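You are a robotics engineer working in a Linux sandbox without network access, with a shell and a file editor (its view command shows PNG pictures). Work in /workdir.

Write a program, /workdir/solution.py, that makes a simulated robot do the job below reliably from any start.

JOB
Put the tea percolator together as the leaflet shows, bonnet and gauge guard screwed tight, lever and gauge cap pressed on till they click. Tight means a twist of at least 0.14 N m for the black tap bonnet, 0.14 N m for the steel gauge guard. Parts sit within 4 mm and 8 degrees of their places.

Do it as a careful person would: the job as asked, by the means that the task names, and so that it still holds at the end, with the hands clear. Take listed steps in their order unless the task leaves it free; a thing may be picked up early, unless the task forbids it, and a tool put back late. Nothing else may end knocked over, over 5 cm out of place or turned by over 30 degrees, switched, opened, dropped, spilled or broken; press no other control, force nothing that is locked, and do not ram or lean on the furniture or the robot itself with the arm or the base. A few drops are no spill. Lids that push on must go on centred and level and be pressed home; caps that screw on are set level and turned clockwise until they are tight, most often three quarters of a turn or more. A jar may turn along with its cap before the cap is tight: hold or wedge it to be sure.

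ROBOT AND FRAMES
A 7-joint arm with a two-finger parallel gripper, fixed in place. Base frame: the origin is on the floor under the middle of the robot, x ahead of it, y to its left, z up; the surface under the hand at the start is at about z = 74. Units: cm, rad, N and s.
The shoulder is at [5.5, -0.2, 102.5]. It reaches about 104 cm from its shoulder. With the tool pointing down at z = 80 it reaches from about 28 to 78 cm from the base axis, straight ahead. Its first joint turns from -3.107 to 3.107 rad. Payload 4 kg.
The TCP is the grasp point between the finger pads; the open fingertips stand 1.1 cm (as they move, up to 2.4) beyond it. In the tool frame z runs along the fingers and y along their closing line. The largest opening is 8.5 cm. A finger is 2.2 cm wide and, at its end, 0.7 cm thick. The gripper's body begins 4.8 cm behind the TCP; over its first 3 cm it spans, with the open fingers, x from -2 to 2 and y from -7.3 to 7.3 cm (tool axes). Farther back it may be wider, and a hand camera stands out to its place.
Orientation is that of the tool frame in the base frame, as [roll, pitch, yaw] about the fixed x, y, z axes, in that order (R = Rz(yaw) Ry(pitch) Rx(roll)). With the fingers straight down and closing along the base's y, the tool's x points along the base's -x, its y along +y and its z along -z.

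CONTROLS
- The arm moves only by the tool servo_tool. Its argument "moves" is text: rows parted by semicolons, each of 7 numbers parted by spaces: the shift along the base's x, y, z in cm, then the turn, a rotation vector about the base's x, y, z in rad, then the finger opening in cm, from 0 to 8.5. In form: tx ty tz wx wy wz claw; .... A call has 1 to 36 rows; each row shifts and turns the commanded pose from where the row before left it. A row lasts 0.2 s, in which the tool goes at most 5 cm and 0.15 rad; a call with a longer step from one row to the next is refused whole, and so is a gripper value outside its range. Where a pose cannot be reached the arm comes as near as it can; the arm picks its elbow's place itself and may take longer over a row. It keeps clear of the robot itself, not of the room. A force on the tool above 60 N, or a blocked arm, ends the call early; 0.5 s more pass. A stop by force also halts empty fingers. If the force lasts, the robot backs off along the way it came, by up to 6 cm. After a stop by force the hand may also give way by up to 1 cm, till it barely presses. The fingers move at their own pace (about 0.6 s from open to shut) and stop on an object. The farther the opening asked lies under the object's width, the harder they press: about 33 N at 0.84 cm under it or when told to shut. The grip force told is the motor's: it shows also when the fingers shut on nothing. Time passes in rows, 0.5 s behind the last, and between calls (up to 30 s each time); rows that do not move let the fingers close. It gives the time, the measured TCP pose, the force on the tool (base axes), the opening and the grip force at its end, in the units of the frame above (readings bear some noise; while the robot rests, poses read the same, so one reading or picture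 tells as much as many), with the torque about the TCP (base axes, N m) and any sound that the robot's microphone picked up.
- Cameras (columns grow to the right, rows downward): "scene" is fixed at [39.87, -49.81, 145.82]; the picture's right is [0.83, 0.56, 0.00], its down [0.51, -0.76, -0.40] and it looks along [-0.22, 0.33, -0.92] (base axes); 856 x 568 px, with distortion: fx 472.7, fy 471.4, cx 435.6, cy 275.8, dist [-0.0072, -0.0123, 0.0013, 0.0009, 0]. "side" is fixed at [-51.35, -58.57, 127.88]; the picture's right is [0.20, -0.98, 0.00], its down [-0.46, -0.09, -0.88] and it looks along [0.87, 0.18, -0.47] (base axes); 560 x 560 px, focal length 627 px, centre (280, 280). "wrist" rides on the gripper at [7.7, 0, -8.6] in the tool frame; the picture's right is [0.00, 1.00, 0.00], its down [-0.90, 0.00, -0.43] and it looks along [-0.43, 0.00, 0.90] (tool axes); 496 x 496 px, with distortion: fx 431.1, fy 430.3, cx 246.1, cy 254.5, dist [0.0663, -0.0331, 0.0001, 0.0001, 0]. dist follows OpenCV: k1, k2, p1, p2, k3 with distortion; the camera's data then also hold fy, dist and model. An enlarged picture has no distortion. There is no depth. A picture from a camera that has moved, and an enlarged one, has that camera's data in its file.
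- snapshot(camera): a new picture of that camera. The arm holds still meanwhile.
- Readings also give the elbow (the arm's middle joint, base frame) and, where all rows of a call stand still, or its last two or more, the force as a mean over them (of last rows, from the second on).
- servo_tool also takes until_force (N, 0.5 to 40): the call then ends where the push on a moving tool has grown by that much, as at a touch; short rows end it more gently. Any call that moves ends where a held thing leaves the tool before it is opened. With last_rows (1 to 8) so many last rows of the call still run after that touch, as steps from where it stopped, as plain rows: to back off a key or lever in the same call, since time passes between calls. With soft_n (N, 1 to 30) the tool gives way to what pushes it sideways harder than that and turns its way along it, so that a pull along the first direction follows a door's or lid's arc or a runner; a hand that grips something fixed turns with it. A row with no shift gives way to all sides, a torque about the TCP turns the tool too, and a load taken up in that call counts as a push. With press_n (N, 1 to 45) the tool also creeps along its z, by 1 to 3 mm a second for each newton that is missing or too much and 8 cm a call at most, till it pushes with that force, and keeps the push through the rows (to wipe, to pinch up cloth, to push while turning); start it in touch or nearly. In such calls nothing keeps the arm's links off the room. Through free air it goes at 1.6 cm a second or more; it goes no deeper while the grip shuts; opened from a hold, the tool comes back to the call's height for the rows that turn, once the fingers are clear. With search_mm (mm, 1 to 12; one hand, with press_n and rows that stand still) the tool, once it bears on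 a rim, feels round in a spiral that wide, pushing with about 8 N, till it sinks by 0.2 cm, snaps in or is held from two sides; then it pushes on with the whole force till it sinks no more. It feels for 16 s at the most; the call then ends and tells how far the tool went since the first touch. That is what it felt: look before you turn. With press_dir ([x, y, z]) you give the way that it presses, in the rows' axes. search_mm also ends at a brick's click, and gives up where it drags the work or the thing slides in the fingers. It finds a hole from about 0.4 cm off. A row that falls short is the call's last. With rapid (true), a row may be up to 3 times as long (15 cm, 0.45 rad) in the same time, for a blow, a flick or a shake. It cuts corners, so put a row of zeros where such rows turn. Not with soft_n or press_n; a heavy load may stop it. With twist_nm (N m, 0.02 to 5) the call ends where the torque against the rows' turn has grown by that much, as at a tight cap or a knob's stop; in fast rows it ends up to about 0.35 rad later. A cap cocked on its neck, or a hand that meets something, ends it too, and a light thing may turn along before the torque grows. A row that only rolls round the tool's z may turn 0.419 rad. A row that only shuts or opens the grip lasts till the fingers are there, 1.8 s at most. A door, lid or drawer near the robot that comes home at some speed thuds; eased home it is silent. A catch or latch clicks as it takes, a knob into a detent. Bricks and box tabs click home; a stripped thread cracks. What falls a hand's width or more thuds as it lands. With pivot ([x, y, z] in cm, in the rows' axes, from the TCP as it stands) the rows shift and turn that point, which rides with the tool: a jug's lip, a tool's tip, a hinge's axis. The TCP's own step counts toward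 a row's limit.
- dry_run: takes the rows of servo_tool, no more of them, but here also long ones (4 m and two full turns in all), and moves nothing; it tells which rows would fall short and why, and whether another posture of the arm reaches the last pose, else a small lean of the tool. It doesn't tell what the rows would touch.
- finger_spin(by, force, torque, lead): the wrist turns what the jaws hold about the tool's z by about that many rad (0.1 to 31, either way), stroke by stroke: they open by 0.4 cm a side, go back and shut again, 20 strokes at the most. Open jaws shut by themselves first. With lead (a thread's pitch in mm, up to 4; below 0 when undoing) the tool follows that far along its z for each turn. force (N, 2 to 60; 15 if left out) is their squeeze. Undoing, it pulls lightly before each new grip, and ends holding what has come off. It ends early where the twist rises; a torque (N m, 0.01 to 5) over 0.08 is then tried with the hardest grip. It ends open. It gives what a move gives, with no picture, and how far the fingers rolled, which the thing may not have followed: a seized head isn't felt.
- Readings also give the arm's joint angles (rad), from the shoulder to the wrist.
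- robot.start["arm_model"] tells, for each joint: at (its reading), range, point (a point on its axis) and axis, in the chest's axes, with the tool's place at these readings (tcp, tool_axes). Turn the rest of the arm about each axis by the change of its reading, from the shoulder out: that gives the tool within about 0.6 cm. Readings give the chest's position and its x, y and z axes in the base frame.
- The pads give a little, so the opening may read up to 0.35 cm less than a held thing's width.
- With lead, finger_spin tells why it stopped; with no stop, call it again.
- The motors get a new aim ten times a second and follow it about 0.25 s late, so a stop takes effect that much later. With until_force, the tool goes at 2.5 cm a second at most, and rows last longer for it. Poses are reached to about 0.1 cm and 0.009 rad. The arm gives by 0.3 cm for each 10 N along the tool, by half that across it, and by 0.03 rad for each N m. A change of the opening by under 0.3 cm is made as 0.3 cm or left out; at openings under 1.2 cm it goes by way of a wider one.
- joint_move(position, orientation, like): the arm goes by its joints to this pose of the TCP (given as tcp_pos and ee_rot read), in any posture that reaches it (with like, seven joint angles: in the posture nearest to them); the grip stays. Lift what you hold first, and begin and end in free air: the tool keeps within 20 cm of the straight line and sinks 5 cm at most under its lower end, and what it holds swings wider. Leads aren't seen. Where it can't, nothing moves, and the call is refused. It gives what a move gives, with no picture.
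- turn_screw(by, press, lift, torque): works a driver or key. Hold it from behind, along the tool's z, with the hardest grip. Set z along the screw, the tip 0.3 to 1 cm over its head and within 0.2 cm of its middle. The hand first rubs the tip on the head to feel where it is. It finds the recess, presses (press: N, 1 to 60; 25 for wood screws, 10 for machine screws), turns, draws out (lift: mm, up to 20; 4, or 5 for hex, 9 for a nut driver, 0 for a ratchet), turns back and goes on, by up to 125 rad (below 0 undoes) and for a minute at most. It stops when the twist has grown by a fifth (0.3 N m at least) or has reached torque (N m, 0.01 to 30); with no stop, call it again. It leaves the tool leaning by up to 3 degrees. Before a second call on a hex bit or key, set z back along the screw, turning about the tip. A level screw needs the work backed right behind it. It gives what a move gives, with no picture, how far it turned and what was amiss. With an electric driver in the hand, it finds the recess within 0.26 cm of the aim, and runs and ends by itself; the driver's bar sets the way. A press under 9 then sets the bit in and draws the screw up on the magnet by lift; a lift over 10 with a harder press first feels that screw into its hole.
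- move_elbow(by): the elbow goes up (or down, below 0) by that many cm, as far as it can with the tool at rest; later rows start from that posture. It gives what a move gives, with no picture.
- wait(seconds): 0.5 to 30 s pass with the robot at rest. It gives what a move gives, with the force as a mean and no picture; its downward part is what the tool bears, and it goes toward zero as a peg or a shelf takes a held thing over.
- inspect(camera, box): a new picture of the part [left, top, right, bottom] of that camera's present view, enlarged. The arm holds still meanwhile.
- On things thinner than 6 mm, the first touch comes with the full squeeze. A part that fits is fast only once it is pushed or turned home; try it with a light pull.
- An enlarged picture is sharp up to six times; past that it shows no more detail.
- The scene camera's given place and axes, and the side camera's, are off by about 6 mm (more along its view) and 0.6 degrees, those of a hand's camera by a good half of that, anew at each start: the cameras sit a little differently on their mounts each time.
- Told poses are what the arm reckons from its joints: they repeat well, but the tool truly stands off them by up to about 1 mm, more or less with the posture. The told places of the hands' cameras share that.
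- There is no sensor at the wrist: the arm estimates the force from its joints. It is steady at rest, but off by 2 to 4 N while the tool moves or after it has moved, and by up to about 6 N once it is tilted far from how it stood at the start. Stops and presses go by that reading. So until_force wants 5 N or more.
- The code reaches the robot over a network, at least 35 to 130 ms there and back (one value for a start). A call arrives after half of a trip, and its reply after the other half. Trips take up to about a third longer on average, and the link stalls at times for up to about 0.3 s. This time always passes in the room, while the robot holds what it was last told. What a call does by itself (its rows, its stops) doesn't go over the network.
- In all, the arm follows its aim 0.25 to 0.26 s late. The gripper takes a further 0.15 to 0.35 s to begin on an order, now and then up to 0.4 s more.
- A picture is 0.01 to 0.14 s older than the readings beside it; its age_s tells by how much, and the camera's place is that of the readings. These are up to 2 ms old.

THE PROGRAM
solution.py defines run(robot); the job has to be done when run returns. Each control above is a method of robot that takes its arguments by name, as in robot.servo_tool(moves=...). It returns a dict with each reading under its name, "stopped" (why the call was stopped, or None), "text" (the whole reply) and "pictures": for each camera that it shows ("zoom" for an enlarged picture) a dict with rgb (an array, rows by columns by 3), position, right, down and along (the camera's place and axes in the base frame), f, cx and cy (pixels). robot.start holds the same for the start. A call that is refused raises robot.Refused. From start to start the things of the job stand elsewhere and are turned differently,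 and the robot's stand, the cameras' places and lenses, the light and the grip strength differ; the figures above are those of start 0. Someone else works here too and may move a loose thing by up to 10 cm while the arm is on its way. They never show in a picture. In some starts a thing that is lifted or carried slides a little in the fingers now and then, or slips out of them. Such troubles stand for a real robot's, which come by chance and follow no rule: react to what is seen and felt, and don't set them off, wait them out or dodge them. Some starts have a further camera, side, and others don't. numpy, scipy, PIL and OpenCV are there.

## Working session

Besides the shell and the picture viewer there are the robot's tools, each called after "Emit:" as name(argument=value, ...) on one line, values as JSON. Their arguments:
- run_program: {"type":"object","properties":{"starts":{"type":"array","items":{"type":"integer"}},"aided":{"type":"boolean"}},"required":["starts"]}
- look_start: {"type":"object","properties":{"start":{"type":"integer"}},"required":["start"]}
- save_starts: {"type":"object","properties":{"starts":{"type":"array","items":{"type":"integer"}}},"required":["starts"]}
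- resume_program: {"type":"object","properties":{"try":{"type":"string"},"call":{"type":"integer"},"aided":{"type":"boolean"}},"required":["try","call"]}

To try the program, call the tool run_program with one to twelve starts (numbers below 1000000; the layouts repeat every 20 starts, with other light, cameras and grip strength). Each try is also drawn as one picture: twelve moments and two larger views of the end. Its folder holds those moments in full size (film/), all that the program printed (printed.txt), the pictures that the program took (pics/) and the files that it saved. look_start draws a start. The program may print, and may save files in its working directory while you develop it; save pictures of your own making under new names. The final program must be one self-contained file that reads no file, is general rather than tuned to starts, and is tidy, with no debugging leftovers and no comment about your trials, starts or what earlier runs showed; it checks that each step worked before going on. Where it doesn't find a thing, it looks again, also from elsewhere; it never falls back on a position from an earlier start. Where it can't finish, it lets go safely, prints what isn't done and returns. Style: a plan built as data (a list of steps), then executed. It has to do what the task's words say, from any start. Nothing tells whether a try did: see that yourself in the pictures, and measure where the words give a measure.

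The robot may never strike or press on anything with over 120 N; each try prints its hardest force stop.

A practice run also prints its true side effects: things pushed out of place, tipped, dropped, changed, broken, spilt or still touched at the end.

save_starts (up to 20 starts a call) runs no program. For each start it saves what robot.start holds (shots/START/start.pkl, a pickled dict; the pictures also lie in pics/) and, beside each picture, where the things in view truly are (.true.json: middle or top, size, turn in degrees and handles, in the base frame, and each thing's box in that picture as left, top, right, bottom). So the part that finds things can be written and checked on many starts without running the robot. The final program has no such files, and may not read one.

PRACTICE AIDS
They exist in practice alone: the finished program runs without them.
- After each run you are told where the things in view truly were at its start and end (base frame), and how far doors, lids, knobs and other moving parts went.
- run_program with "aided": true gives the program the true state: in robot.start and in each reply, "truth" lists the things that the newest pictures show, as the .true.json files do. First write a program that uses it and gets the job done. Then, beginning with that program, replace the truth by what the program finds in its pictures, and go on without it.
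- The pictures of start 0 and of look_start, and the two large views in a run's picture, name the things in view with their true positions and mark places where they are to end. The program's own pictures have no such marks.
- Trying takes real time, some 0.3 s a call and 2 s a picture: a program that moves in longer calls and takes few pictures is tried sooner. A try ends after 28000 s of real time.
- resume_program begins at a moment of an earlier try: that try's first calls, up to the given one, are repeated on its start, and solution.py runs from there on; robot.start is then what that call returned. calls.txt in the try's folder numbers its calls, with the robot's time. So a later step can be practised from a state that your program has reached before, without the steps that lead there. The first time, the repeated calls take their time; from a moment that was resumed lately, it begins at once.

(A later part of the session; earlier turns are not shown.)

```bash
cd /workdir; sed -n 420,860p solution.py
```

```text
        for thing in others:
            free &= ~thing.shape.holds(thing.local(way)).any(1)
        if self.hand:
            p, R, width = self.hand
            eye, local = (self.eye - p) @ R, (points - p) @ R
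            for low, high in hand_boxes(width)[[0, 1, 2, 6, 7, 8]]:
                a, b = (low - local) / (eye - local + 1e-9), (high - local) / (eye - local + 1e-9)
                enter, leave = np.minimum(a, b).max(1), np.maximum(a, b).min(1)
                free &= (enter > leave) | (leave < .01)
        return free


def lattice(axes, spans, steps):
    """A grid of offsets along the axes."""
    ticks = [np.arange(-round(span / step), round(span / step) + 1) * step for span, step in zip(spans, steps)]
    return np.stack(np.meshgrid(*ticks), -1).reshape(-1, len(ticks)) @ np.array(axes)


def fit(shots, outlines, pose, start, spread, reaches=(8, 5, 3, 2)):
    """Lays outlines on the pictures' edges. pose(x, shot) places them; x stays near `start`.

    outlines(x, shot) gives what the shot shows, in the frame that pose places. Returns x and the share that fits.
    """
    start, spread = np.array(start, float), np.array(spread, float)
    x = start.copy()
    for reach in reaches:
        views = [(shot, outlines(x, shot)) for shot in shots]
        views = [(shot, edges, *shot.match(placed(edges, *pose(x, shot)), reach))
                 for shot, edges in views if len(edges)]
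        if not views:
            return x, 0.
        weight = np.concatenate([view[-1] for view in views])

        def misses(y):
            return np.concatenate([((shot.pixels(placed(edges, *pose(y, shot))[:, :3]) - at) * normal).sum(1)
                                   for shot, edges, at, normal, _ in views])

        def costs(d):
            r = np.sqrt(weight) * misses(start + d * spread) * 4 / reach
            return np.r_[np.sign(r) * np.sqrt(np.log1p(r * r)) * reach / 2.8, d]

        x = start + least_squares(costs, (x - start) / spread, max_nfev=12).x * spread
    return x, float(np.mean(weight * (np.abs(misses(x)) < 1.6)))


def seen_edges(thing, shot, others=()):
    edges = thing.shape.outline(thing.local(shot.eye))
    return edges[shot.unhidden(placed(edges, thing.p, thing.R)[:, :3], others)]


def find_near(shots, thing, span, others=(), rise=.01, spin=1e-4):
    """The thing's pose near the one supposed: up to `span` aside, about `rise` up and `spin` turned."""
    views = [(shot, placed(seen_edges(thing, shot, others), thing.p, thing.R)) for shot in shots]
    views = [(shot, edges) for shot, edges in views if len(edges) >= 8]
    if not views:
        return thing, 0.
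    step = max(span / 25, 2.5 / max(shot.per_cm(thing.middle) for shot, _ in views))
    offsets = lattice(np.eye(3)[:2], (span, span), (step, step))
    p = thing.p + offsets[sum(shot.agreement(edges, offsets, step) for shot, edges in views).argmax()]

    def pose(x, _=None):
        return p + x[:3], turn(x[3] * UP) @ thing.R

    x, share = fit(shots, lambda x, shot: seen_edges(Thing(thing.shape, *pose(x)), shot, others), pose,
                   np.zeros(4), (.3, .3, rise, spin), (5, 3, 2))
    return Thing(thing.shape, *pose(x)), share


def find_free(shots, thing, span, rise, others=()):
    """Like find_near, for a thing that the first shot shows about there, at any height near the one supposed.

    A lying thing may be propped up at one end, and the shots may disagree a little about its place.
    """
    ray, level = shots[0].eye - thing.middle, np.cross(UP, thing.R[:, 2])
    step = max(span / 7, 2 / shots[0].per_cm(thing.middle))
    offsets = lattice([(1, 0, 0), (0, 1, 0), ray / np.linalg.norm(ray)], (span, span, rise), (step, step, 3 * step))
    guesses = []
    for tip in lattice([level], [.36 * (level @ level > .5)], [.12]):
        guess, scores = thing.moved(spin=tip), np.zeros(len(offsets))
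        for shot in shots:
            edges = seen_edges(guess, shot, others)
            if len(edges) >= 8:
                scores += shot.agreement(placed(edges, guess.p, guess.R), offsets, 1.5 * step) / len(shots)
        guesses.append((scores.max() * (1 - np.linalg.norm(tip) / 2), guess.moved(offsets[scores.argmax()])))
    guess = best(guesses)[1]

    def pose(x, shot):
        moved = guess.moved(x[:3] + shot.axes[:, :2] @ x[6:].reshape(-1, 2)[shots.index(shot)], guess.R @ x[3:6])
        return moved.p, moved.R

    spread = [.3, .3, .3, .05, .05, 1e-4 if thing.shape.round else .3] + [.03] * 2 * len(shots)
    reaches = [reach for reach in (12, 8, 5, 3, 2) if reach < max(6, shots[0].per_cm(guess.middle) / 4)]
    x, share = fit(shots, lambda x, shot: seen_edges(Thing(thing.shape, *pose(x, shot)), shot, others), pose,
                   np.zeros(len(spread)), spread, reaches)
    return guess.moved(x[:3], guess.R @ x[3:6]), share


def find_held(shot, thing, others):
    """The pose of a thing between the fingers, where it may have slid down and, if it is held off centre, tipped."""
    p, R, width = shot.hand
    pivot = p + R[:, 2] * (fingertip(width) - .6)
    lopsided = np.linalg.norm((thing.middle - pivot)[:2]) > 1.5

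    def pose(x, _=None):
        Q = turn(R[:, 1] * x[3])
        return pivot + Q @ (thing.p - pivot) + R[:, :2] @ x[:2] - x[2] * UP, Q @ thing.R

    def edges(x, _=None):
        return seen_edges(Thing(thing.shape, *pose(x)), shot, others)

    slides, tips = np.arange(-.6, 2.2, .03), np.arange(-.2, .21, .025) if lopsided else np.zeros(1)
    aside = fit([shot], edges, pose, np.zeros(4), (.02, .15, .02, .002), (6,))[0][1]
    outline = edges(np.array([0, 0, .3, 0]))
    if len(outline) < 8:
        return thing, 0.
    scores = np.array([shot.agreement(placed(outline, *pose(np.array([0, aside, 0, tip]))), -np.outer(slides, UP), .05)
                       - .3 * abs(tip) - .02 * np.abs(slides) for tip in tips])
    i, j = np.unravel_index(scores.argmax(), scores.shape)
    spread = .03, .05, .2, .02 if lopsided else 1e-4
    x, share = fit([shot], edges, pose, (0, aside, slides[j], tips[i]), spread, (5, 3, 2))
    return Thing(thing.shape, *pose(x * (1, 0, 1, 1))), share


def colour_match(thing, shots, others=()):
    """From 0 to 1: how well the pictures show the thing's colour at its place."""
    points = thing.shape.skin()
    points = points[points[:, 2] > .45 * thing.shape.height] * (.75, .75, 1) @ thing.R.T + thing.p
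    points = points[::len(points) // 80 + 1]
    colours = np.vstack([shot.colours(points)[shot.unhidden(points, others)] for shot in shots]) + 4.
    if len(colours) < 8:
        return 0.
    tint = np.median(colours / colours.sum(1, keepdims=True), 0)[::2]
    vivid = np.subtract(thing.shape.tint, Shape.tint)
    miss = min(np.linalg.norm(tint - Shape.tint - gain * vivid) for gain in np.arange(.6, 1.7, .1))
    return float(np.exp(-.5 * (max(miss - .04, 0) / .05) ** 2))


def is_new(thing, shots, others):
    """False if an earlier shot shows the same at the thing's place."""
    points = thing.shape.skin() * (.7, .7, 1) @ thing.R.T + thing.p
    points = points[::len(points) // 120 + 1]
    for shot in shots:
        if shot.earlier:
            now, then = tones(shot.colours(points)), tones(shot.earlier.colours(points))
            changes = np.linalg.norm(now - then, axis=1)[shot.unhidden(points, others)]
            if len(changes) > 8 and np.median(changes) < 21:
                return False
    return True


def find_ring(shots, centre, inner, outer, span):
    """The middle of a flat ring: edges along both rims, none between them."""
    step = (outer - inner) / 14
    n, m = int((outer + .1) / step), int(span / step)
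    y, x = np.mgrid[-n:n + 1, -n:n + 1] * step
    r, angle = np.hypot(x, y), np.arctan2(y, x)
    rims = sum(np.exp(-.5 * ((r - q) / step) ** 2) / q for q in (inner, outer))
    band = 1. * ((r > inner + 2.5 * step) & (r < outer - 2.5 * step))
    kernels = rims * np.cos(2 * angle) / rims.sum(), rims * np.sin(2 * angle) / rims.sum(), -band / band.sum()
    y, x = np.mgrid[-n - m:n + m + 1, -n - m:n + m + 1] * step
    total = 0
    for shot in shots:
        image = shot.sample(shot.pixels(centre + np.stack([x, y, 0 * x], -1))).astype(np.float32)
        a, b = cv2.split(doubled(*slopes(image, .8)))
        size = np.hypot(a, b)
        total += sum(cv2.filter2D(layer / (size + 16), -1, kernel.astype(np.float32))
                     for layer, kernel in zip((a, b, size), kernels))[n:-n, n:-n] / len(shots)
    v, u = np.unravel_index(total.argmax(), total.shape)
    return centre + ((u - m) * step, (v - m) * step, 0)


class Area:
    """A square of the table, as a grid, with the pictures that show it."""

    def __init__(self, shots, centre, half, step):
        self.shots, self.step, self.levels = shots, step, {}
        n = int(half / step / 2) * 4
        ticks = (np.arange(n) - (n - 1) / 2) * step
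        self.grid = np.dstack([*np.meshgrid(ticks + centre[0], ticks + centre[1]), np.zeros((n, n))]).astype(np.float32)
        self.coarse = cv2.resize(self.grid, (n // 4, n // 4), interpolation=cv2.INTER_AREA)

    def level(self, z):
        """The direction of the edges, as a doubled angle, if they all lay at height z."""
        if z not in self.levels:
            total, count = 0, 0
            for shot in self.shots:
                uv = cv2.resize(shot.pixels(self.coarse + z * UP), self.grid.shape[1::-1])
                (a, b), seen = cv2.split(doubled(*slopes(tones(shot.sample(uv)), .8))), shot.inside(uv)
                total, count = total + np.stack([a, b]) * seen / (np.hypot(a, b) + 9), count + seen
            self.levels[z] = (total / np.maximum(count, 1) ** .7).astype(np.float32)
        return self.levels[z]

    def agreement(self, edges):
        """How well the level edges lie on edges of the pictures, for each place of the grid."""
        n, total = int(np.abs(edges[:, :2]).max() / self.step) + 2, 0
        for z in np.unique(edges[:, 2]):
            part = edges[edges[:, 2] == z]
            u, v = np.round(part[:, :2] / self.step).astype(int).T + n
            angle = 2 * np.arctan2(part[:, 4], part[:, 3])
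            for layer, weights in zip(self.level(round(z, 2)), (-np.cos(angle), -np.sin(angle))):
                kernel = np.zeros((2 * n + 1, 2 * n + 1), np.float32)
                np.add.at(kernel, (v, u), weights / len(edges))
                total = total + cv2.filter2D(layer, -1, kernel, borderType=cv2.BORDER_CONSTANT)
        return total

    def candidates(self, edges, z, count, yaws=(0.,)):
        """The likeliest places and turns for a thing with these level edges that stands at height z."""
        peaks, peak_yaws, found = -np.inf, 0., []
        for yaw in yaws:
            scores = self.agreement(placed(edges, z * UP, turn(yaw * UP)))
            peaks, peak_yaws = np.maximum(scores, peaks), np.where(scores > peaks, yaw, peak_yaws)
        self.levels.clear()
        for _ in range(count):
            v, u = np.unravel_index(peaks.argmax(), peaks.shape)
            found.append((self.grid[v, u] + z * UP, peak_yaws[v, u], float(peaks[v, u])))
            cv2.circle(peaks, (int(u), int(v)), int(1.2 / self.step), -1, -1)
        return found

    def find(self, shape, z, others, allowed=lambda p: True):
        """The likeliest pose, with its score, of an upright shape that stands at height z clear of the other things."""
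        edges, guesses, found = shape.outline(40 * UP), [], [(0., None)]
        yaws = (0.,) if shape.round else np.arange(0, np.pi, .35 / shape.radius)
        for p, yaw, score in self.candidates(edges[edges[:, 5] == 0], z, 40, yaws):
            thing = Thing(shape, p, turn(yaw * UP))
            spine = p + np.outer((.5, 1, 2, 4), UP)
            if allowed(p) and not any(other.shape.holds(other.local(spine)).any() for other in others):
                guesses.append((score * colour_match(thing, self.shots, others), thing))
        for _, guess in ranked(guesses)[:4]:
            thing, share = find_near(self.shots, guess, .15, others, .3, 1e-4 if shape.round else .1)
            score = share * colour_match(thing, self.shots, others)
            found.append((score, Thing(shape, np.r_[thing.p[:2], z], thing.R)))
        return best(found)


def find_anyhow(shape, shots, centre, half, others):
    """Scored poses, the likeliest first, of a shape that rests in any way at about the centre's height."""
    guesses, found = [], []

    def look_again(thing, views, span, rise):
        thing, share = find_free(views, thing, span, rise, others)
        found.append((share * colour_match(thing, shots, others) * is_new(thing, shots, others), thing))

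    for shot in shots:
        area = Area([shot], centre, half, max(1.6 / shot.per_cm(centre), .04))
        for R, height in shape.rests():
            edges = placed(shape.outline(40 * R[2]), -R[:, 2] * shape.height / 2, R)
            edges = edges[np.abs(edges[:, 5]) < .5]
            edges[:, 2] = np.round(edges[:, 2] * 2) / 2
            yaws = (0.,) if shape.round and abs(R[2, 2]) > .5 else np.arange(0, 2 * np.pi, min(.3 / shape.reach, .2))
            for p, yaw, score in area.candidates(edges, centre[2] + height, int(half) + 1, yaws):
                thing = Thing(shape, p - R[:, 2] * shape.height / 2, R).moved(spin=yaw * UP)
                if score > .2 and is_new(thing, [shot], others):
                    guesses.append((score * colour_match(thing, [shot], others), shot, thing))
    for _, shot, guess in ranked(guesses)[:10]:
        ray, views = shot.eye - guess.middle, [shot] + [other for other in shots if other is not shot]
        look_again(guess.moved(ray / ray[2] * .8), views, .4, 1.6)
    for guess in best(found)[1].reversals() if found else ():
        look_again(guess, shots, .5, .5)
    return ranked(found)


class Arm:
    """The arm with its gripper and its hand camera."""

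    def __init__(self, robot):
        self.robot, self.model = robot, robot.start['arm_model']
        self.read(robot.start)
        self.heard = []
        self.aim_p, self.aim_R, self.opening = self.p, self.R, min(self.width, 8.5)
        self.lens = Shot(robot.start['pictures'].get('wrist') or robot.snapshot(camera='wrist')['pictures']['wrist'])
        self.eye, self.axes = np.array([7.69, 0, -8.72]), self.R.T @ self.lens.axes
        self.base = np.array(robot.start['chest position']) + self.model['point'][0]

    def read(self, reply):
        self.p, self.R = np.array(reply['tcp_pos']), Rotation.from_euler('xyz', reply['ee_rot']).as_matrix()
        self.q, self.width = np.array(reply['joint angles']), reply['width']
        self.force, self.reply = np.array(reply['contact_force']), reply
        return reply

    def rebase(self):
        self.aim_p, self.aim_R = self.p, self.R

    def send(self, rows, **options):
        for first in range(0, len(rows), 36):
            part = np.round(rows[first:first + 36], 4)
            text = '; '.join(' '.join(f'{value:.4f}' for value in row) for row in part)
            try:
                reply = self.read(self.robot.servo_tool(moves=text, **options))
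            except self.robot.Refused as why:
                raise Trouble(f'a move is refused: {why}') from why
            for row in part:
                self.aim_p, self.aim_R = self.aim_p + row[:3], turn(row[3:6]) @ self.aim_R
            self.heard += [row for row in reply['text'].split('\n') if row.startswith('heard')]
            short = 'out of reach' in reply['text']
            if reply['stopped'] or short or 'press_n' in options:
                self.rebase()
            if reply['stopped'] or short:
                break
        return reply

    def move(self, p=None, R=None, opening=None, step=4., swing=.14, rest=0, **options):
        """A straight move in rows of `step` cm and `swing` rad at most, then `rest` rows at rest."""
        shift = np.zeros(3) if p is None else p - self.aim_p
        spin = np.zeros(3) if R is None else turn_between(self.aim_R, R)
        self.opening = self.opening if opening is None else float(np.clip(opening, 0, 8.5))
        n = int(max(1, np.ceil(np.linalg.norm(shift) / step), np.ceil(np.linalg.norm(spin) / swing)))
        return self.send([[*shift / n, *spin / n, self.opening]] * n + [[0] * 6 + [self.opening]] * rest, **options)

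    def settle(self, p, R):
        """Moves until the readings show the pose."""
        for gain in 1, .7, .5:
            if np.linalg.norm((p - self.p) * (1, 1, .3)) < .07:
                break
            self.move(self.aim_p + gain * (p - self.p), R, rest=1)

    def forward(self, q):
        p, R = np.array(self.model['tcp']), np.array(self.model['tool_axes']).T
        for i in reversed(range(7)):
            Q, point = turn(np.array(self.model['axis'][i]) * (q[i] - self.model['at'][i])), self.model['point'][i]
            p, R = point + Q @ (p - point), Q @ R
        return p + self.robot.start['chest position'], R

    def outward(self, p):
        return heading(p - self.base)

    def posture(self, p, R, bend=.1):
        """Joint angles for the pose with the elbow up, or None if it is out of reach."""
        azimuth = self.outward(p - 31 * R[:, 2])
        liked = np.array([azimuth, .3, 0, 1.7, 0, 1.15, wrap(heading(R[:, 0]) - azimuth)])
        low, high = (np.array(self.model['range']) + (.08, -.08)).T

        def misses(q):
            at, axes = self.forward(q)
            return np.r_[at - p, 30 * turn_between(R, axes), (q - liked) * (.05, .005, .05, .005, .025, .005, .005)]

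        found = least_squares(misses, np.clip(liked, low + .01, high - .01), bounds=(low, high), max_nfev=30)
        return found.x if np.linalg.norm(found.fun[:6]) < .05 and found.x[3] > bend else None

    def within_reach(self, p, R):
        """The place itself, or one nearer to the robot at which the elbow is still well bent."""
        inward = np.r_[(self.base - p)[:2], 0]
        for share in np.arange(0, .5, .03):
            if self.posture(p + share * inward, R, .55) is not None:
                return p + share * inward
        return p

    def stretch(self, p, R):
        """The share of the arm's length that the pose takes."""
        shoulder, elbow, wrist = np.array(self.model['point'])[[1, 3, 5]]
        away = p - np.linalg.norm(wrist - self.model['tcp']) * R[:, 2] - shoulder - self.robot.start['chest position']
        return np.linalg.norm(away) / (np.linalg.norm(elbow - shoulder) + np.linalg.norm(wrist - elbow))

    def winding(self, p, R):
        """How far the hand is turned against the arm."""
        return wrap(heading(np.cross(R[:, 1], -UP)) - self.outward(p))

    def swing(self, p, R):
        """Goes round the base to a pose, never winding the wrist past its half turn."""
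        start, level = self.aim_p, (1, 1, 0)
        sweep = wrap(self.outward(p) - self.outward(start))
        spin = sweep + self.winding(p, R) - self.winding(start, self.aim_R)
        tilt, end = turn_between(self.aim_R, turn(-spin * UP) @ R), turn(-sweep * UP) @ (p - self.base)
        way = abs(sweep) * max(np.linalg.norm(end * level), np.linalg.norm((start - self.base) * level))
        way += np.linalg.norm(self.base + end - start)
        n = int(max(way / 4.5, (abs(spin) + np.linalg.norm(tilt)) / .145)) + 1
        poses = [(self.base + turn(t * sweep * UP) @ ((1 - t) * (start - self.base) + t * end),
                  turn(t * spin * UP) @ turn(t * tilt) @ self.aim_R) for t in np.linspace(0, 1, n + 1)]
        return self.send([[*(b - a), *turn_between(A, B), self.opening] for (a, A), (b, B) in zip(poses, poses[1:])])

    def jump(self, p, R):
        """Goes by the joints into the usual posture. The tool may sink by 5 cm on the way."""
        q, angles = self.posture(p, R), Rotation.from_matrix(R).as_euler('xyz')
        if q is None:
            raise Trouble('a pose is out of reach')
        try:
            self.read(self.robot.joint_move(position=p.tolist(), orientation=angles.tolist(), like=q.tolist()))
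        except self.robot.Refused as why:
            raise Trouble(f'the arm cannot get there: {why}') from why
        self.rebase()

    def at(self, p, R):
        return np.linalg.norm(self.p - p) < .6 and np.linalg.norm(turn_between(self.R, R)) < .05

    def shot(self, picture):
        shot = Shot(picture, self.p + self.R @ self.eye, self.R @ self.axes)
        shot.hand = self.p, self.R, self.width
        return shot

    def snapshot(self):
        return self.shot(self.robot.snapshot(camera='wrist')['pictures']['wrist'])

    def zoom(self, points, margin=0.):
        """An enlarged picture round the points, with `margin` cm to spare."""
        lens, points = self.lens, np.atleast_2d(points)
        lens.eye, lens.axes = self.p + self.R @ self.eye, self.R @ self.axes
        uv, size = lens.pixels(points), np.array(lens.rgb.shape[1::-1])
        half = np.clip(np.ptp(uv, axis=0).max() / 2 + margin * lens.per_cm(points.mean(0)), 42, size.min() / 2)
        middle = np.clip((uv.min(0) + uv.max(0)) / 2, half, size - half)
        box = np.r_[middle - half, middle + half].astype(int).tolist()
        return self.shot(self.robot.inspect(camera='wrist', box=box)['pictures']['zoom'])

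    def panorama(self):
        """The whole view at twice the detail, pieced together from four enlarged pictures."""
        size, focal = 2 * self.lens.rgb.shape[0], 2 * self.lens.focal[0]
        eye, axes = self.p + self.R @ self.eye, self.R @ self.axes
        v, u = np.mgrid[1.5:size:4, 1.5:size:4] - (size - 1) / 2
        points = eye + np.stack([u, v, focal + 0 * u], -1) @ axes.T
        rgb, total = 0, 1e-6
        for left, top in (0, 0), (0, .46), (.46, 0), (.46, .46):
            box = (np.array([left, top, left + .54, top + .54]) * size / 2).astype(int).tolist()
            tile = self.shot(self.robot.inspect(camera='wrist', box=box)['pictures']['zoom'])
            uv = cv2.resize(tile.pixels(points).astype(np.float32), (size, size))
            weight = np.clip(np.minimum(uv, np.array(tile.rgb.shape[1::-1]) - 1 - uv).min(-1, keepdims=True), 1e-3, 60)
            weight = weight.astype(np.float32)
            rgb, total = rgb + weight * tile.sample(uv), total + weight
        return self.shot(dict(rgb=np.round(rgb / total), f=focal, cx=(size - 1) / 2, cy=(size - 1) / 2))

    def overhead(self, eye):
        """The pose in which the camera looks straight down from `eye`."""
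        R = tool(self.outward(eye), np.arcsin(self.axes[0, 2]))
        return eye - R @ self.eye, R

    def calibrate(self):
        """Corrects the camera's mount by the finger pads in its pictures."""
        shots = []
        for width, z in (5, .3), (8.5, -.3):
            self.move(opening=width, rest=5)
            shots += [self.zoom(self.p + self.R @ (1.1, side * (width / 2 + .3), z), 2.5) for side in (1, -1)]

        def pose(x, shot):
            p, R, _ = shot.hand
            return p + R @ x[:3], R @ turn(x[3:])

        def edges(_, shot):
            return pad_edges(shot.hand[2])

        sight = self.eye / np.linalg.norm(self.eye)
        offsets = lattice([sight, (0, 1, 0), np.cross(sight, (0, 1, 0))], (1.5, 1, 1), (.13, .06, .06))
        scores = np.mean([shot.agreement(placed(edges(0, shot), *shot.hand[:2]), offsets @ shot.hand[1].T, .06)
                          for shot in shots], 0)
        start, spread = [*offsets[scores.argmax()], 0, 0, 0], (.3, .3, .3, .006, .006, .006)
```

```bash
cd /workdir; sed -n 860,1260p solution.py
```

```text
        start, spread = [*offsets[scores.argmax()], 0, 0, 0], (.3, .3, .3, .006, .006, .006)
        x, _ = fit(shots, edges, pose, start, spread, (6, 4, 3, 2))
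        if scores.max() > .25:
            self.eye, self.axes = turn(-x[3:]) @ (self.eye - x[:3]), turn(-x[3:]) @ self.axes
        return scores.max() > .25

    def swivel_camera(self, point, shift):
        """Turns the camera's mount about the fingers, so that what it placed at `point` moves by `shift`."""
        arm = (point - self.p) @ self.R
        Q = turn(np.cross(arm, shift @ self.R) / (arm @ arm))
        self.eye, self.axes = Q @ self.eye, Q @ self.axes


@dataclass
class Step:
    """One step of the leaflet. Heights are those of the part's foot over the table."""
    part: str
    socket: str             # the socket of the body that it goes into, if any
    guide: str              # the fitted part that it goes into or onto, if any
    mouth: float            # the height at which it meets its place
    seat: float             # the height at which it is home
    grip: float             # how far over its foot the fingertips are
    width: float            # its width there
    squeeze: float = .9     # how much narrower than that the fingers are told to shut
    finish: str = 'set'     # 'set', 'screw' or 'click'
    push: float = 0.        # the force with which it is pressed home
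    collar: float = 0.      # for a part too slim to be tightened by its top: the height of its collar
    sideways: bool = False  # whether it comes in from the side, under the tap


PLAN = [
    Step('drip pan', 'tap', '', 1.2, .8, .85, 5.6, sideways=True),
    Step('valve cup', 'tap', '', 12.2, 10.2, 2.2, 1.94, .8),
    Step('plunger', '', 'valve cup', 13.2, 11, 3.2, .8, .6),
    Step('bonnet', 'tap', 'plunger', 14.4, 11.2, .6, 4, finish='screw'),
    Step('lever', '', 'plunger', 16.6, 14, 3.2, .98, finish='click', push=24),
    Step('seal', 'gauge', '', 11.85, 11.2, .85, 1.2, .55),
    Step('guard', 'gauge', '', 12.8, 10.8, 8, 2.06, finish='screw', collar=2.2),
    Step('tube', '', 'guard', 19.8, 12.8, 7.3, 1.2, .55),
    Step('cap', '', 'guard', 21.4, 18.9, .3, 2.8, finish='click', push=16),
    Step('stem', 'well', '', 8.9, 8, 10.8, 1),
    Step('basket', '', 'stem', 20.8, 15.5, 2, 1.8),
    Step('cover', '', 'stem', 20.8, 18.9, .9, 2.16),
    Step('lid', '', 'body', 22.5, 21.7, 3, 3.15, push=8),
]
# The flat ring round each socket: its place along the pipe, its radii and its height.
SOCKETS = {'tap': (TAP, 1.19, 1.595, 12.2), 'gauge': (GAUGE, .775, 1., 11.85), 'well': (POT, 2.89, 3.3, 8.9)}
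TABLE, TRAY = 74., .4
THREAD, TURNS, STROKE = .6, 3, 5.4      # a thread's depth and turns; how far the wrist turns at a time
TIGHT, HALT = .14, .4                   # N m: the twist that is asked for, and the one at which a turn is ended
ATTEMPTS = 10
DOWN = [0, 0, -1]


@dataclass
class Grip:
    """A way to hold a part: the tool's pose in the part's frame, the width held, and how awkward it is."""
    p: np.ndarray
    R: np.ndarray
    width: float
    cost: float = 0.

    @property
    def opening(self):
        return min(self.width + 1.6, 8.5)

    def on(self, thing):
        return thing.p + thing.R @ self.p, thing.R @ self.R


@dataclass
class Twists:
    """The arm's readings of the twist on a part. They are noisy, and have an offset that the idle ones tell."""
    idle: list
    taken: list = field(default_factory=list)

    def note(self, reply):
        self.taken.append(HALT if reply['stopped'] else min(reply['moment'][2] - np.median(self.idle), HALT))

    def tight(self):
        """Whether the last readings show more than the twist that is asked for, beyond their noise."""
        return any(np.mean(self.taken[-n:]) > TIGHT + .26 / np.sqrt(n) for n in (4, 12, 24) if n <= len(self.taken))


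def grips(step):
    """The ways to hold an upright part. The pan is held near an end, with the hand leaning clear of the tap."""
    tip, ways = fingertip(step.width), []
    if step.sideways:
        for end, out, lean in product((1, -1), (3.6, 4., 4.4), np.radians([10, 14, 18, 24, 30])):
            p = 0, end * (out + tip * np.sin(lean)), step.grip + tip * np.cos(lean) + 1.1 * np.sin(lean)
            ways.append(Grip(np.array(p), tool(-end * np.pi / 2, -lean), step.width))
        return ways
    turns = range(0, 360, 15) if SHAPES[step.part].round else (90, 270)
    for azimuth, lean in product(np.radians(turns), np.radians([0, 10, -10, 17, -17, 24, -24, 32, -32])):
        R = tool(azimuth, lean)
        p = (step.grip + .7 * abs(np.sin(lean))) * UP - R @ (.4 * np.sign(lean), 0, tip)
        ways.append(Grip(p, R, step.width, 1.2 * abs(lean)))
    return ways


def leaning_grips(thing, side, angle, cost):
    """The ways, the best first, to hold a fallen part so that it can be turned by `angle`, rising from `side`."""
    shape, skin, ways = thing.shape, thing.skin(), []
    ends, heights = (np.eye(3), raising(side, angle)), np.arange(.05, shape.height, .1)
    spine, radii = thing.p + np.outer(heights, thing.R[:, 2]), shape.radius_at(heights)
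    shares = (.33, .42, .5, .58, .67) if angle else (0,)
    for share, flip, along, past in product(shares, (0, 1), np.linspace(0, shape.height, 11), (-.4, -.25, -.1, .3, .8)):
        R = tool(side + flip * np.pi, (1 - 2 * flip) * share * angle)
        tips = thing.p + along * thing.R[:, 2] + past * R[:, 2]
        x, _, z = ((spine - tips) @ R).T
        covered = radii[(np.abs(x) < 1.1) & (z < 0) & (z > -3.4)]
        width = 2 * covered.max(initial=0)
        contact = .1 * np.sum(covered > max(width / 2 - .17, 0))
        if contact < .65 or width > 7:
            continue
        p = tips - fingertip(width) * R[:, 2]
        gaps = np.array([Q[2] @ p - (skin @ Q[2]).min() - hand_depths(Q @ R, width) for Q in ends])
        if gaps.min() > .12 and gaps[:, 12:].min() > 2.2 and room(skin, p, R, width + 1.6) > .35:
            worth = .5 * min(contact, 1.8) + .5 * min(gaps.min(), .6) - .8 * share
            ways.append(Grip(thing.local(p), thing.R.T @ R, width, cost - worth))
    return sorted(ways, key=lambda grip: grip.cost)


def raising(side, angle):
    """The turn that raises what points to `side`."""
    return turn(turn(side * UP) @ (0, -angle, 0))


def turnings(thing):
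    """How a fallen part can be turned: the side that rises, the angle, and the cost of what is left undone.

    From its top it is turned onto its side. A stubby one that is turned most of the way settles by itself.
    One that is hemmed in is first taken out as it lies.
    """
    shape, side = thing.shape, heading(thing.R[:, 2])
    if thing.tilt > 2.1:
        sides = [side] if thing.tilt < 3 else np.radians(range(0, 360, 30))
        return [(side, angle, cost) for side in sides for angle, cost in ((thing.tilt - np.pi / 2, 0), (0, 5))]
    full = [(side, thing.tilt), (side + np.pi, np.pi - thing.tilt)] if shape.reversible else [(side, thing.tilt)]
    shorts = [(0, 0), (.35, 2.5)] if shape.height < 3.5 * shape.radius else [(0, 0)]
    return [(side, angle - short, cost) for side, angle in full for short, cost in shorts] + [(side, 0, 5)]


def at_rest(thing):
    """A part's measured pose, set plumb where it nearly is, and onto the tray or the table where it is near them."""
    if thing.shape.reversible and thing.tilt > 2.1:
        thing = thing.moved(spin=np.pi * thing.R[:, 0])
    plumb = np.pi * round(thing.tilt / np.pi)
    if abs(thing.tilt - plumb) * thing.shape.reach < .25:
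        thing = thing.tipped_to(plumb)
    height = thing.bottom - TABLE
    return thing.moved((TRAY * (height > TRAY / 2) - height) * UP) if height < 2 * TRAY else thing


class Job:
    def __init__(self, robot):
        self.robot, self.arm = robot, Arm(robot)
        self.loose, self.fitted = {}, {}    # the things whose pose is known
        self.traces = {}                    # for each part the poses to try first if it is lost
        self.views = []                     # places on the table, each with pictures of how it looked
        self.fallen = set()                 # the parts that have left the fingers and may lie in any way
        self.lost = set()                   # the parts for which a search was in vain
        self.bumps = []                     # points at which the fingers met something
        self.bench = []                     # free places on the tray
        self.held = self.grip = self.origin = None
        self.wary = False                   # whether the hand feels its way down

    @property
    def body(self):
        return self.fitted['body']

    # Getting about

    def things(self, but=None):
        return [thing for name, thing in {**self.loose, **self.fitted}.items() if name != but]

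    def obstacles(self, near, but=None):
        points = np.vstack([thing.skin() for thing in self.things(but)] + self.bumps)
        return points[np.linalg.norm((points - near)[:, :2], axis=1) < 16 + .8 * (points[:, 2] - TABLE)]

    def cruise(self):
        """The TCP's height at which the hand and what it holds pass over everything."""
        top = max([TABLE + RIM] + [thing.p[2] + thing.shape.height for thing in self.things()])
        return top + 3.5 + max(2.4, np.linalg.norm(self.held.p) if self.held else 0)

    def go(self, p, R=None, **options):
        if self.arm.move(p, R, **options)['stopped']:
            raise Trouble('the arm is stopped on its way')

    def travel_over(self, p, R, opening=None):
        """Goes up, and round the base to a place over p."""
        arm, height = self.arm, self.cruise()
        if arm.p[2] < height - .5:
            self.go(arm.within_reach(np.r_[arm.p[:2], height], arm.R))
        arm.opening = arm.opening if opening is None else opening
        over = arm.within_reach(np.r_[p[:2], max(p[2], height)], R)
        if arm.swing(over, R)['stopped']:
            raise Trouble('the arm is stopped on its way')
        if not arm.at(over, R):
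            self.go(arm.within_reach(np.r_[arm.p[:2], height + 8], arm.R))
            arm.jump(arm.within_reach(np.r_[p[:2], height + 8], R), R)

    def descend(self, p, R):
        care = dict(step=1, until_force=18) if self.wary else {}
        if np.linalg.norm(self.arm.p - p) > .3:
            self.go(p, R, **care)
        if np.linalg.norm(self.arm.p - p) > .4:
            self.arm.rebase()
            self.go(p, R, **care)
        if not self.arm.at(p, R):
            raise Trouble('the arm does not get there')

    def travel(self, p, R, opening=None):
        self.travel_over(p, R, opening)
        self.descend(p, R)

    def look_down(self, point, height):
        p, R = self.arm.overhead(np.r_[point[:2], TABLE + height])
        self.travel(self.arm.within_reach(p, R), R, 8.5)

    def look_at(self, point, azimuth):
        """Goes close over a point, with the camera on the side `azimuth`."""
        points, R = self.obstacles(point), tool(azimuth)
        p = self.arm.within_reach(point + 9 * UP, R)
        if np.linalg.norm(self.body.local(p)[:2]) < 7:
            p[2] = max(p[2], TABLE + RIM + 6)
        opening = 8.5 if room(points, p, R, 8.5) > 1.2 else 4
        while min(room(points, p + rise * UP, R, opening) for rise in (0, 3, 6)) < 1.2:
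            p = p + .5 * UP
        self.travel(p, R, opening)

    # Finding the body and the places on it

    def find_body(self):
        rim = circle(7.6, RIM - .1, 240)
        scene = Shot(self.robot.snapshot(camera='scene')['pictures']['scene'])
        guesses = [self.body.p] if self.fitted else []
        guesses += [p for p, _, _ in Area([scene], (40, 0), 60, .2).candidates(rim, TABLE, 1)]
        for guess in guesses + [turn(azimuth * UP) @ (50, 0, 0) for azimuth in (0, -.7, .7, -1.4, 1.4)]:
            for _ in range(2):
                self.look_down(guess * (1 - 7 / np.hypot(*guess[:2])), 46)
                shot = self.arm.snapshot()
                (p, _, score), = Area([shot], shot.eye, 22, .08).candidates(rim, TABLE, 1)
                moved, guess = np.linalg.norm((p - guess)[:2]), p
                if moved < 4 or score < .5:
                    break
            poses = [Thing(BODY, p, turn(yaw * UP)) for yaw in np.radians(np.arange(0, 360, 1.5))]
            shares = [shot.match(placed(BODY.edges, body.p, body.R), 2)[2].mean() for body in poses]
            body, share = find_near([shot], poses[np.argmax(shares)], .2, self.things('body'), spin=.03)
            if score > .5 and share > .35:
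                before = self.fitted.setdefault('body', body)
                for name, thing in self.fitted.items():
                    self.fitted[name] = Thing(thing.shape, body.p + body.R @ before.local(thing.p),
                                              body.R @ before.R.T @ thing.R)
                return
        raise Trouble('the body is not found')

    def check_body(self):
        """Makes sure that the body still stands there, if the held part is slim enough to see it past."""
        if self.held.shape.radius < 2.5:
            shot, others = self.arm.snapshot(), self.things('body') + [self.held_thing()]
            if len(seen_edges(self.body, shot, others)) > 80 and find_near([shot], self.body, .4, others)[1] < .38:
                raise Trouble('the body is not seen where it was')

    def measure(self, step):
        """Looks at the step's place from two sides. Gives where the part is to enter and where it is to end."""
        arm, guide, outline, entries, ends = self.arm, self.fitted.get(step.guide), [], [], []
        if step.socket:
            along, inner, outer, height = SOCKETS[step.socket]
            ring = top = self.body.p + self.body.R @ (along, 0, height)
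            outline += list(top + circle(outer, 0)[:, :3])
        if guide:
            top = guide.p + guide.shape.height * UP
            outline += [point for point in guide.skin() if point[2] > top[2] - 4]
        for side in (1, -1):
            self.look_at(top, heading(side * self.body.R[:, 1]))
            shot = arm.zoom(outline, .9)
            if step.socket:
                ends.append(find_ring([shot], ring, inner, outer, .7))
            if guide:
                found, share = find_near([shot], guide, .6, self.things(step.guide))
                if share < .3:
                    raise Trouble(f'the {step.guide} is not seen in its place')
                entries.append(found.p)
        entries, ends = entries or ends, ends or entries
        if max(np.linalg.norm(a - b) for a, b in (entries, ends)) > (.5 if self.views else .9):
            raise Trouble('its place is not seen clearly')
        if not self.views:
            arm.swivel_camera(ends[1], (ends[0] - ends[1]) / 2)
        return [np.r_[np.mean(found, 0)[:2], TABLE] for found in (entries, ends)]

    # Finding the parts

    def missing(self):
        return [step.part for step in PLAN if step.part not in self.loose and step.part not in self.fitted]

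    def view(self, centre, across=0.):
        """Pictures of the table round a place, from two points above it."""
        shots, way = [], turn((self.arm.outward(centre) + across) * UP)[:, 0]
        for offset in (4, -7):
            self.look_down(centre + offset * way, 44)
            shots.append(self.arm.panorama())
        return shots

    def trays(self):
        return [self.body.p + self.body.R @ (4, y, 0) for y in (-28, 28)]

    def spot(self, name, areas):
        """Notes where an upright part stands, if the areas show it. The tube is sought in the plunger's block."""
        if name != 'tube':
            score, thing = best(area.find(SHAPES[name], TABLE + TRAY, self.things()) for area in areas)
        elif 'plunger' in self.loose:
            hole = self.loose['plunger'].p
            score, thing = best(Area(area.shots, hole, HOLES + 2, area.step).find(
                SHAPES[name], TABLE + TRAY, self.things(), lambda p: abs(np.linalg.norm(p - hole) - HOLES) < .5)
                for area in areas)
        else:
            return
        if score > (.33 if name == 'tube' else .42):
            self.loose[name], self.traces[name] = thing, [thing]

    def spot_all(self, areas):
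        """The large parts first, since they hide the small ones; the tube last."""
        sizes = {name: SHAPES[name].radius + SHAPES[name].height / 4 for name in self.missing()}
        for name in sorted(sizes, key=lambda name: (name == 'tube', -sizes[name])):
            self.spot(name, areas)

    def survey(self):
        """Finds the parts that stand upright on the trays beside the body."""
        views = [(centre, self.view(centre)) for centre in self.trays()]
        self.spot_all([Area([copy(shot) for shot in shots], centre, 25, .08) for centre, shots in views])
        if self.missing():
            self.spot_all([Area(self.view(centre, np.pi / 2), centre, 25, .08) for centre in self.trays()])
        self.views = views
        if 'plunger' in self.loose and 'tube' in self.loose:
            a, b = self.loose['plunger'].p, self.loose['tube'].p
            self.bumps += list(placed(BLOCK, (a + b) / 2, turn(heading(b - a) * UP))[:, :3])

    def close_shots(self, guess, half):
        """Close pictures of a place from three sides, or from those that the hand can get to."""
        shots, top = [], np.r_[guess.middle[:2], guess.skin()[:, 2].max()]
        for side in 0, 2.1, -2.1:
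            try:
                self.look_at(top, self.arm.outward(top) + side)
                shots.append(self.arm.zoom(guess.middle, half))
            except Trouble as why:
                print(f'a look is left out: {why}')
        return shots

    def scrutinise(self, name, guess, span, turned=True):
        """Looks closely for a part, `turned` in any way or else as guessed. Gives its pose, if it is there."""
        half, others = guess.shape.reach + span, self.things()
        shots = self.close_shots(guess, half)
        if len(shots) < 2:
            return None
        if turned:
            found = find_anyhow(guess.shape, shots, np.r_[guess.middle[:2], guess.bottom], half, others)
            found = [(score, thing) for score, thing in found if -.6 < thing.bottom - TABLE < 3.4]
        else:
            thing, share = find_free(shots, guess.moved(.8 * UP), span, 1.4, others)
            found = [(share * colour_match(thing, shots, others), thing)]
        doubt = .03 if name in self.fallen else .3
        weighed = [(score - doubt * (thing.tilt > .6), score, thing) for score, thing in found]
        _, score, thing = best(weighed + [(0., 0., None)])
        return at_rest(thing) if score > .45 else None

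    def hunches(self, name):
        """Where a lost part may be: where the table has changed, the nearest places first, then anywhere."""
        last = self.traces.get(name, [self.body])[0].middle
        around = [self.body.p + self.body.R @ (x, y, 0) for x, y in product((18, -14), (0, -24, 24))]
        views = sorted(self.views, key=lambda view: np.linalg.norm(view[0] - last))
        for centre, earlier in views + [(centre, []) for centre in [last] + self.trays() + around]:
            floor, shots = np.r_[centre[:2], TABLE + TRAY], self.view(centre, 0 if earlier else np.pi / 2)
            for shot, old in zip(shots, earlier):
                shot.earlier = old
            found = find_anyhow(SHAPES[name], shots, floor, 22, self.things())
            yield from [thing for score, thing in found if score > max(.3, .6 * found[0][0])]

    def search(self, name):
        """Looks for a part that has been moved or has fallen. Gives its pose, or None."""
        tried = []
        for guess in self.traces.get(name, []):
            thing = self.scrutinise(name, guess, .8, False)
            if thing:
                return thing
        for guess in self.hunches(name):
            if len(tried) < 12 and all(np.linalg.norm(guess.middle - place) > 1.5 for place in tried):
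                tried.append(guess.middle)
                thing = self.scrutinise(name, guess, 1.5)
                if thing:
                    return thing
        return None

    def check_neighbours(self):
        """Forgets the loose parts that the hand camera should show but does not."""
        shot, known = self.arm.snapshot(), len(self.loose)
        for name, thing in list(self.loose.items()):
            others = self.things(name)
            if shot.unhidden(thing.skin()[::3]).mean() > .8 and len(seen_edges(thing, shot, others)) > 30:
                found, share = find_near([shot], thing, .4, others)
                if share * colour_match(found, [shot], others) < .15:
```

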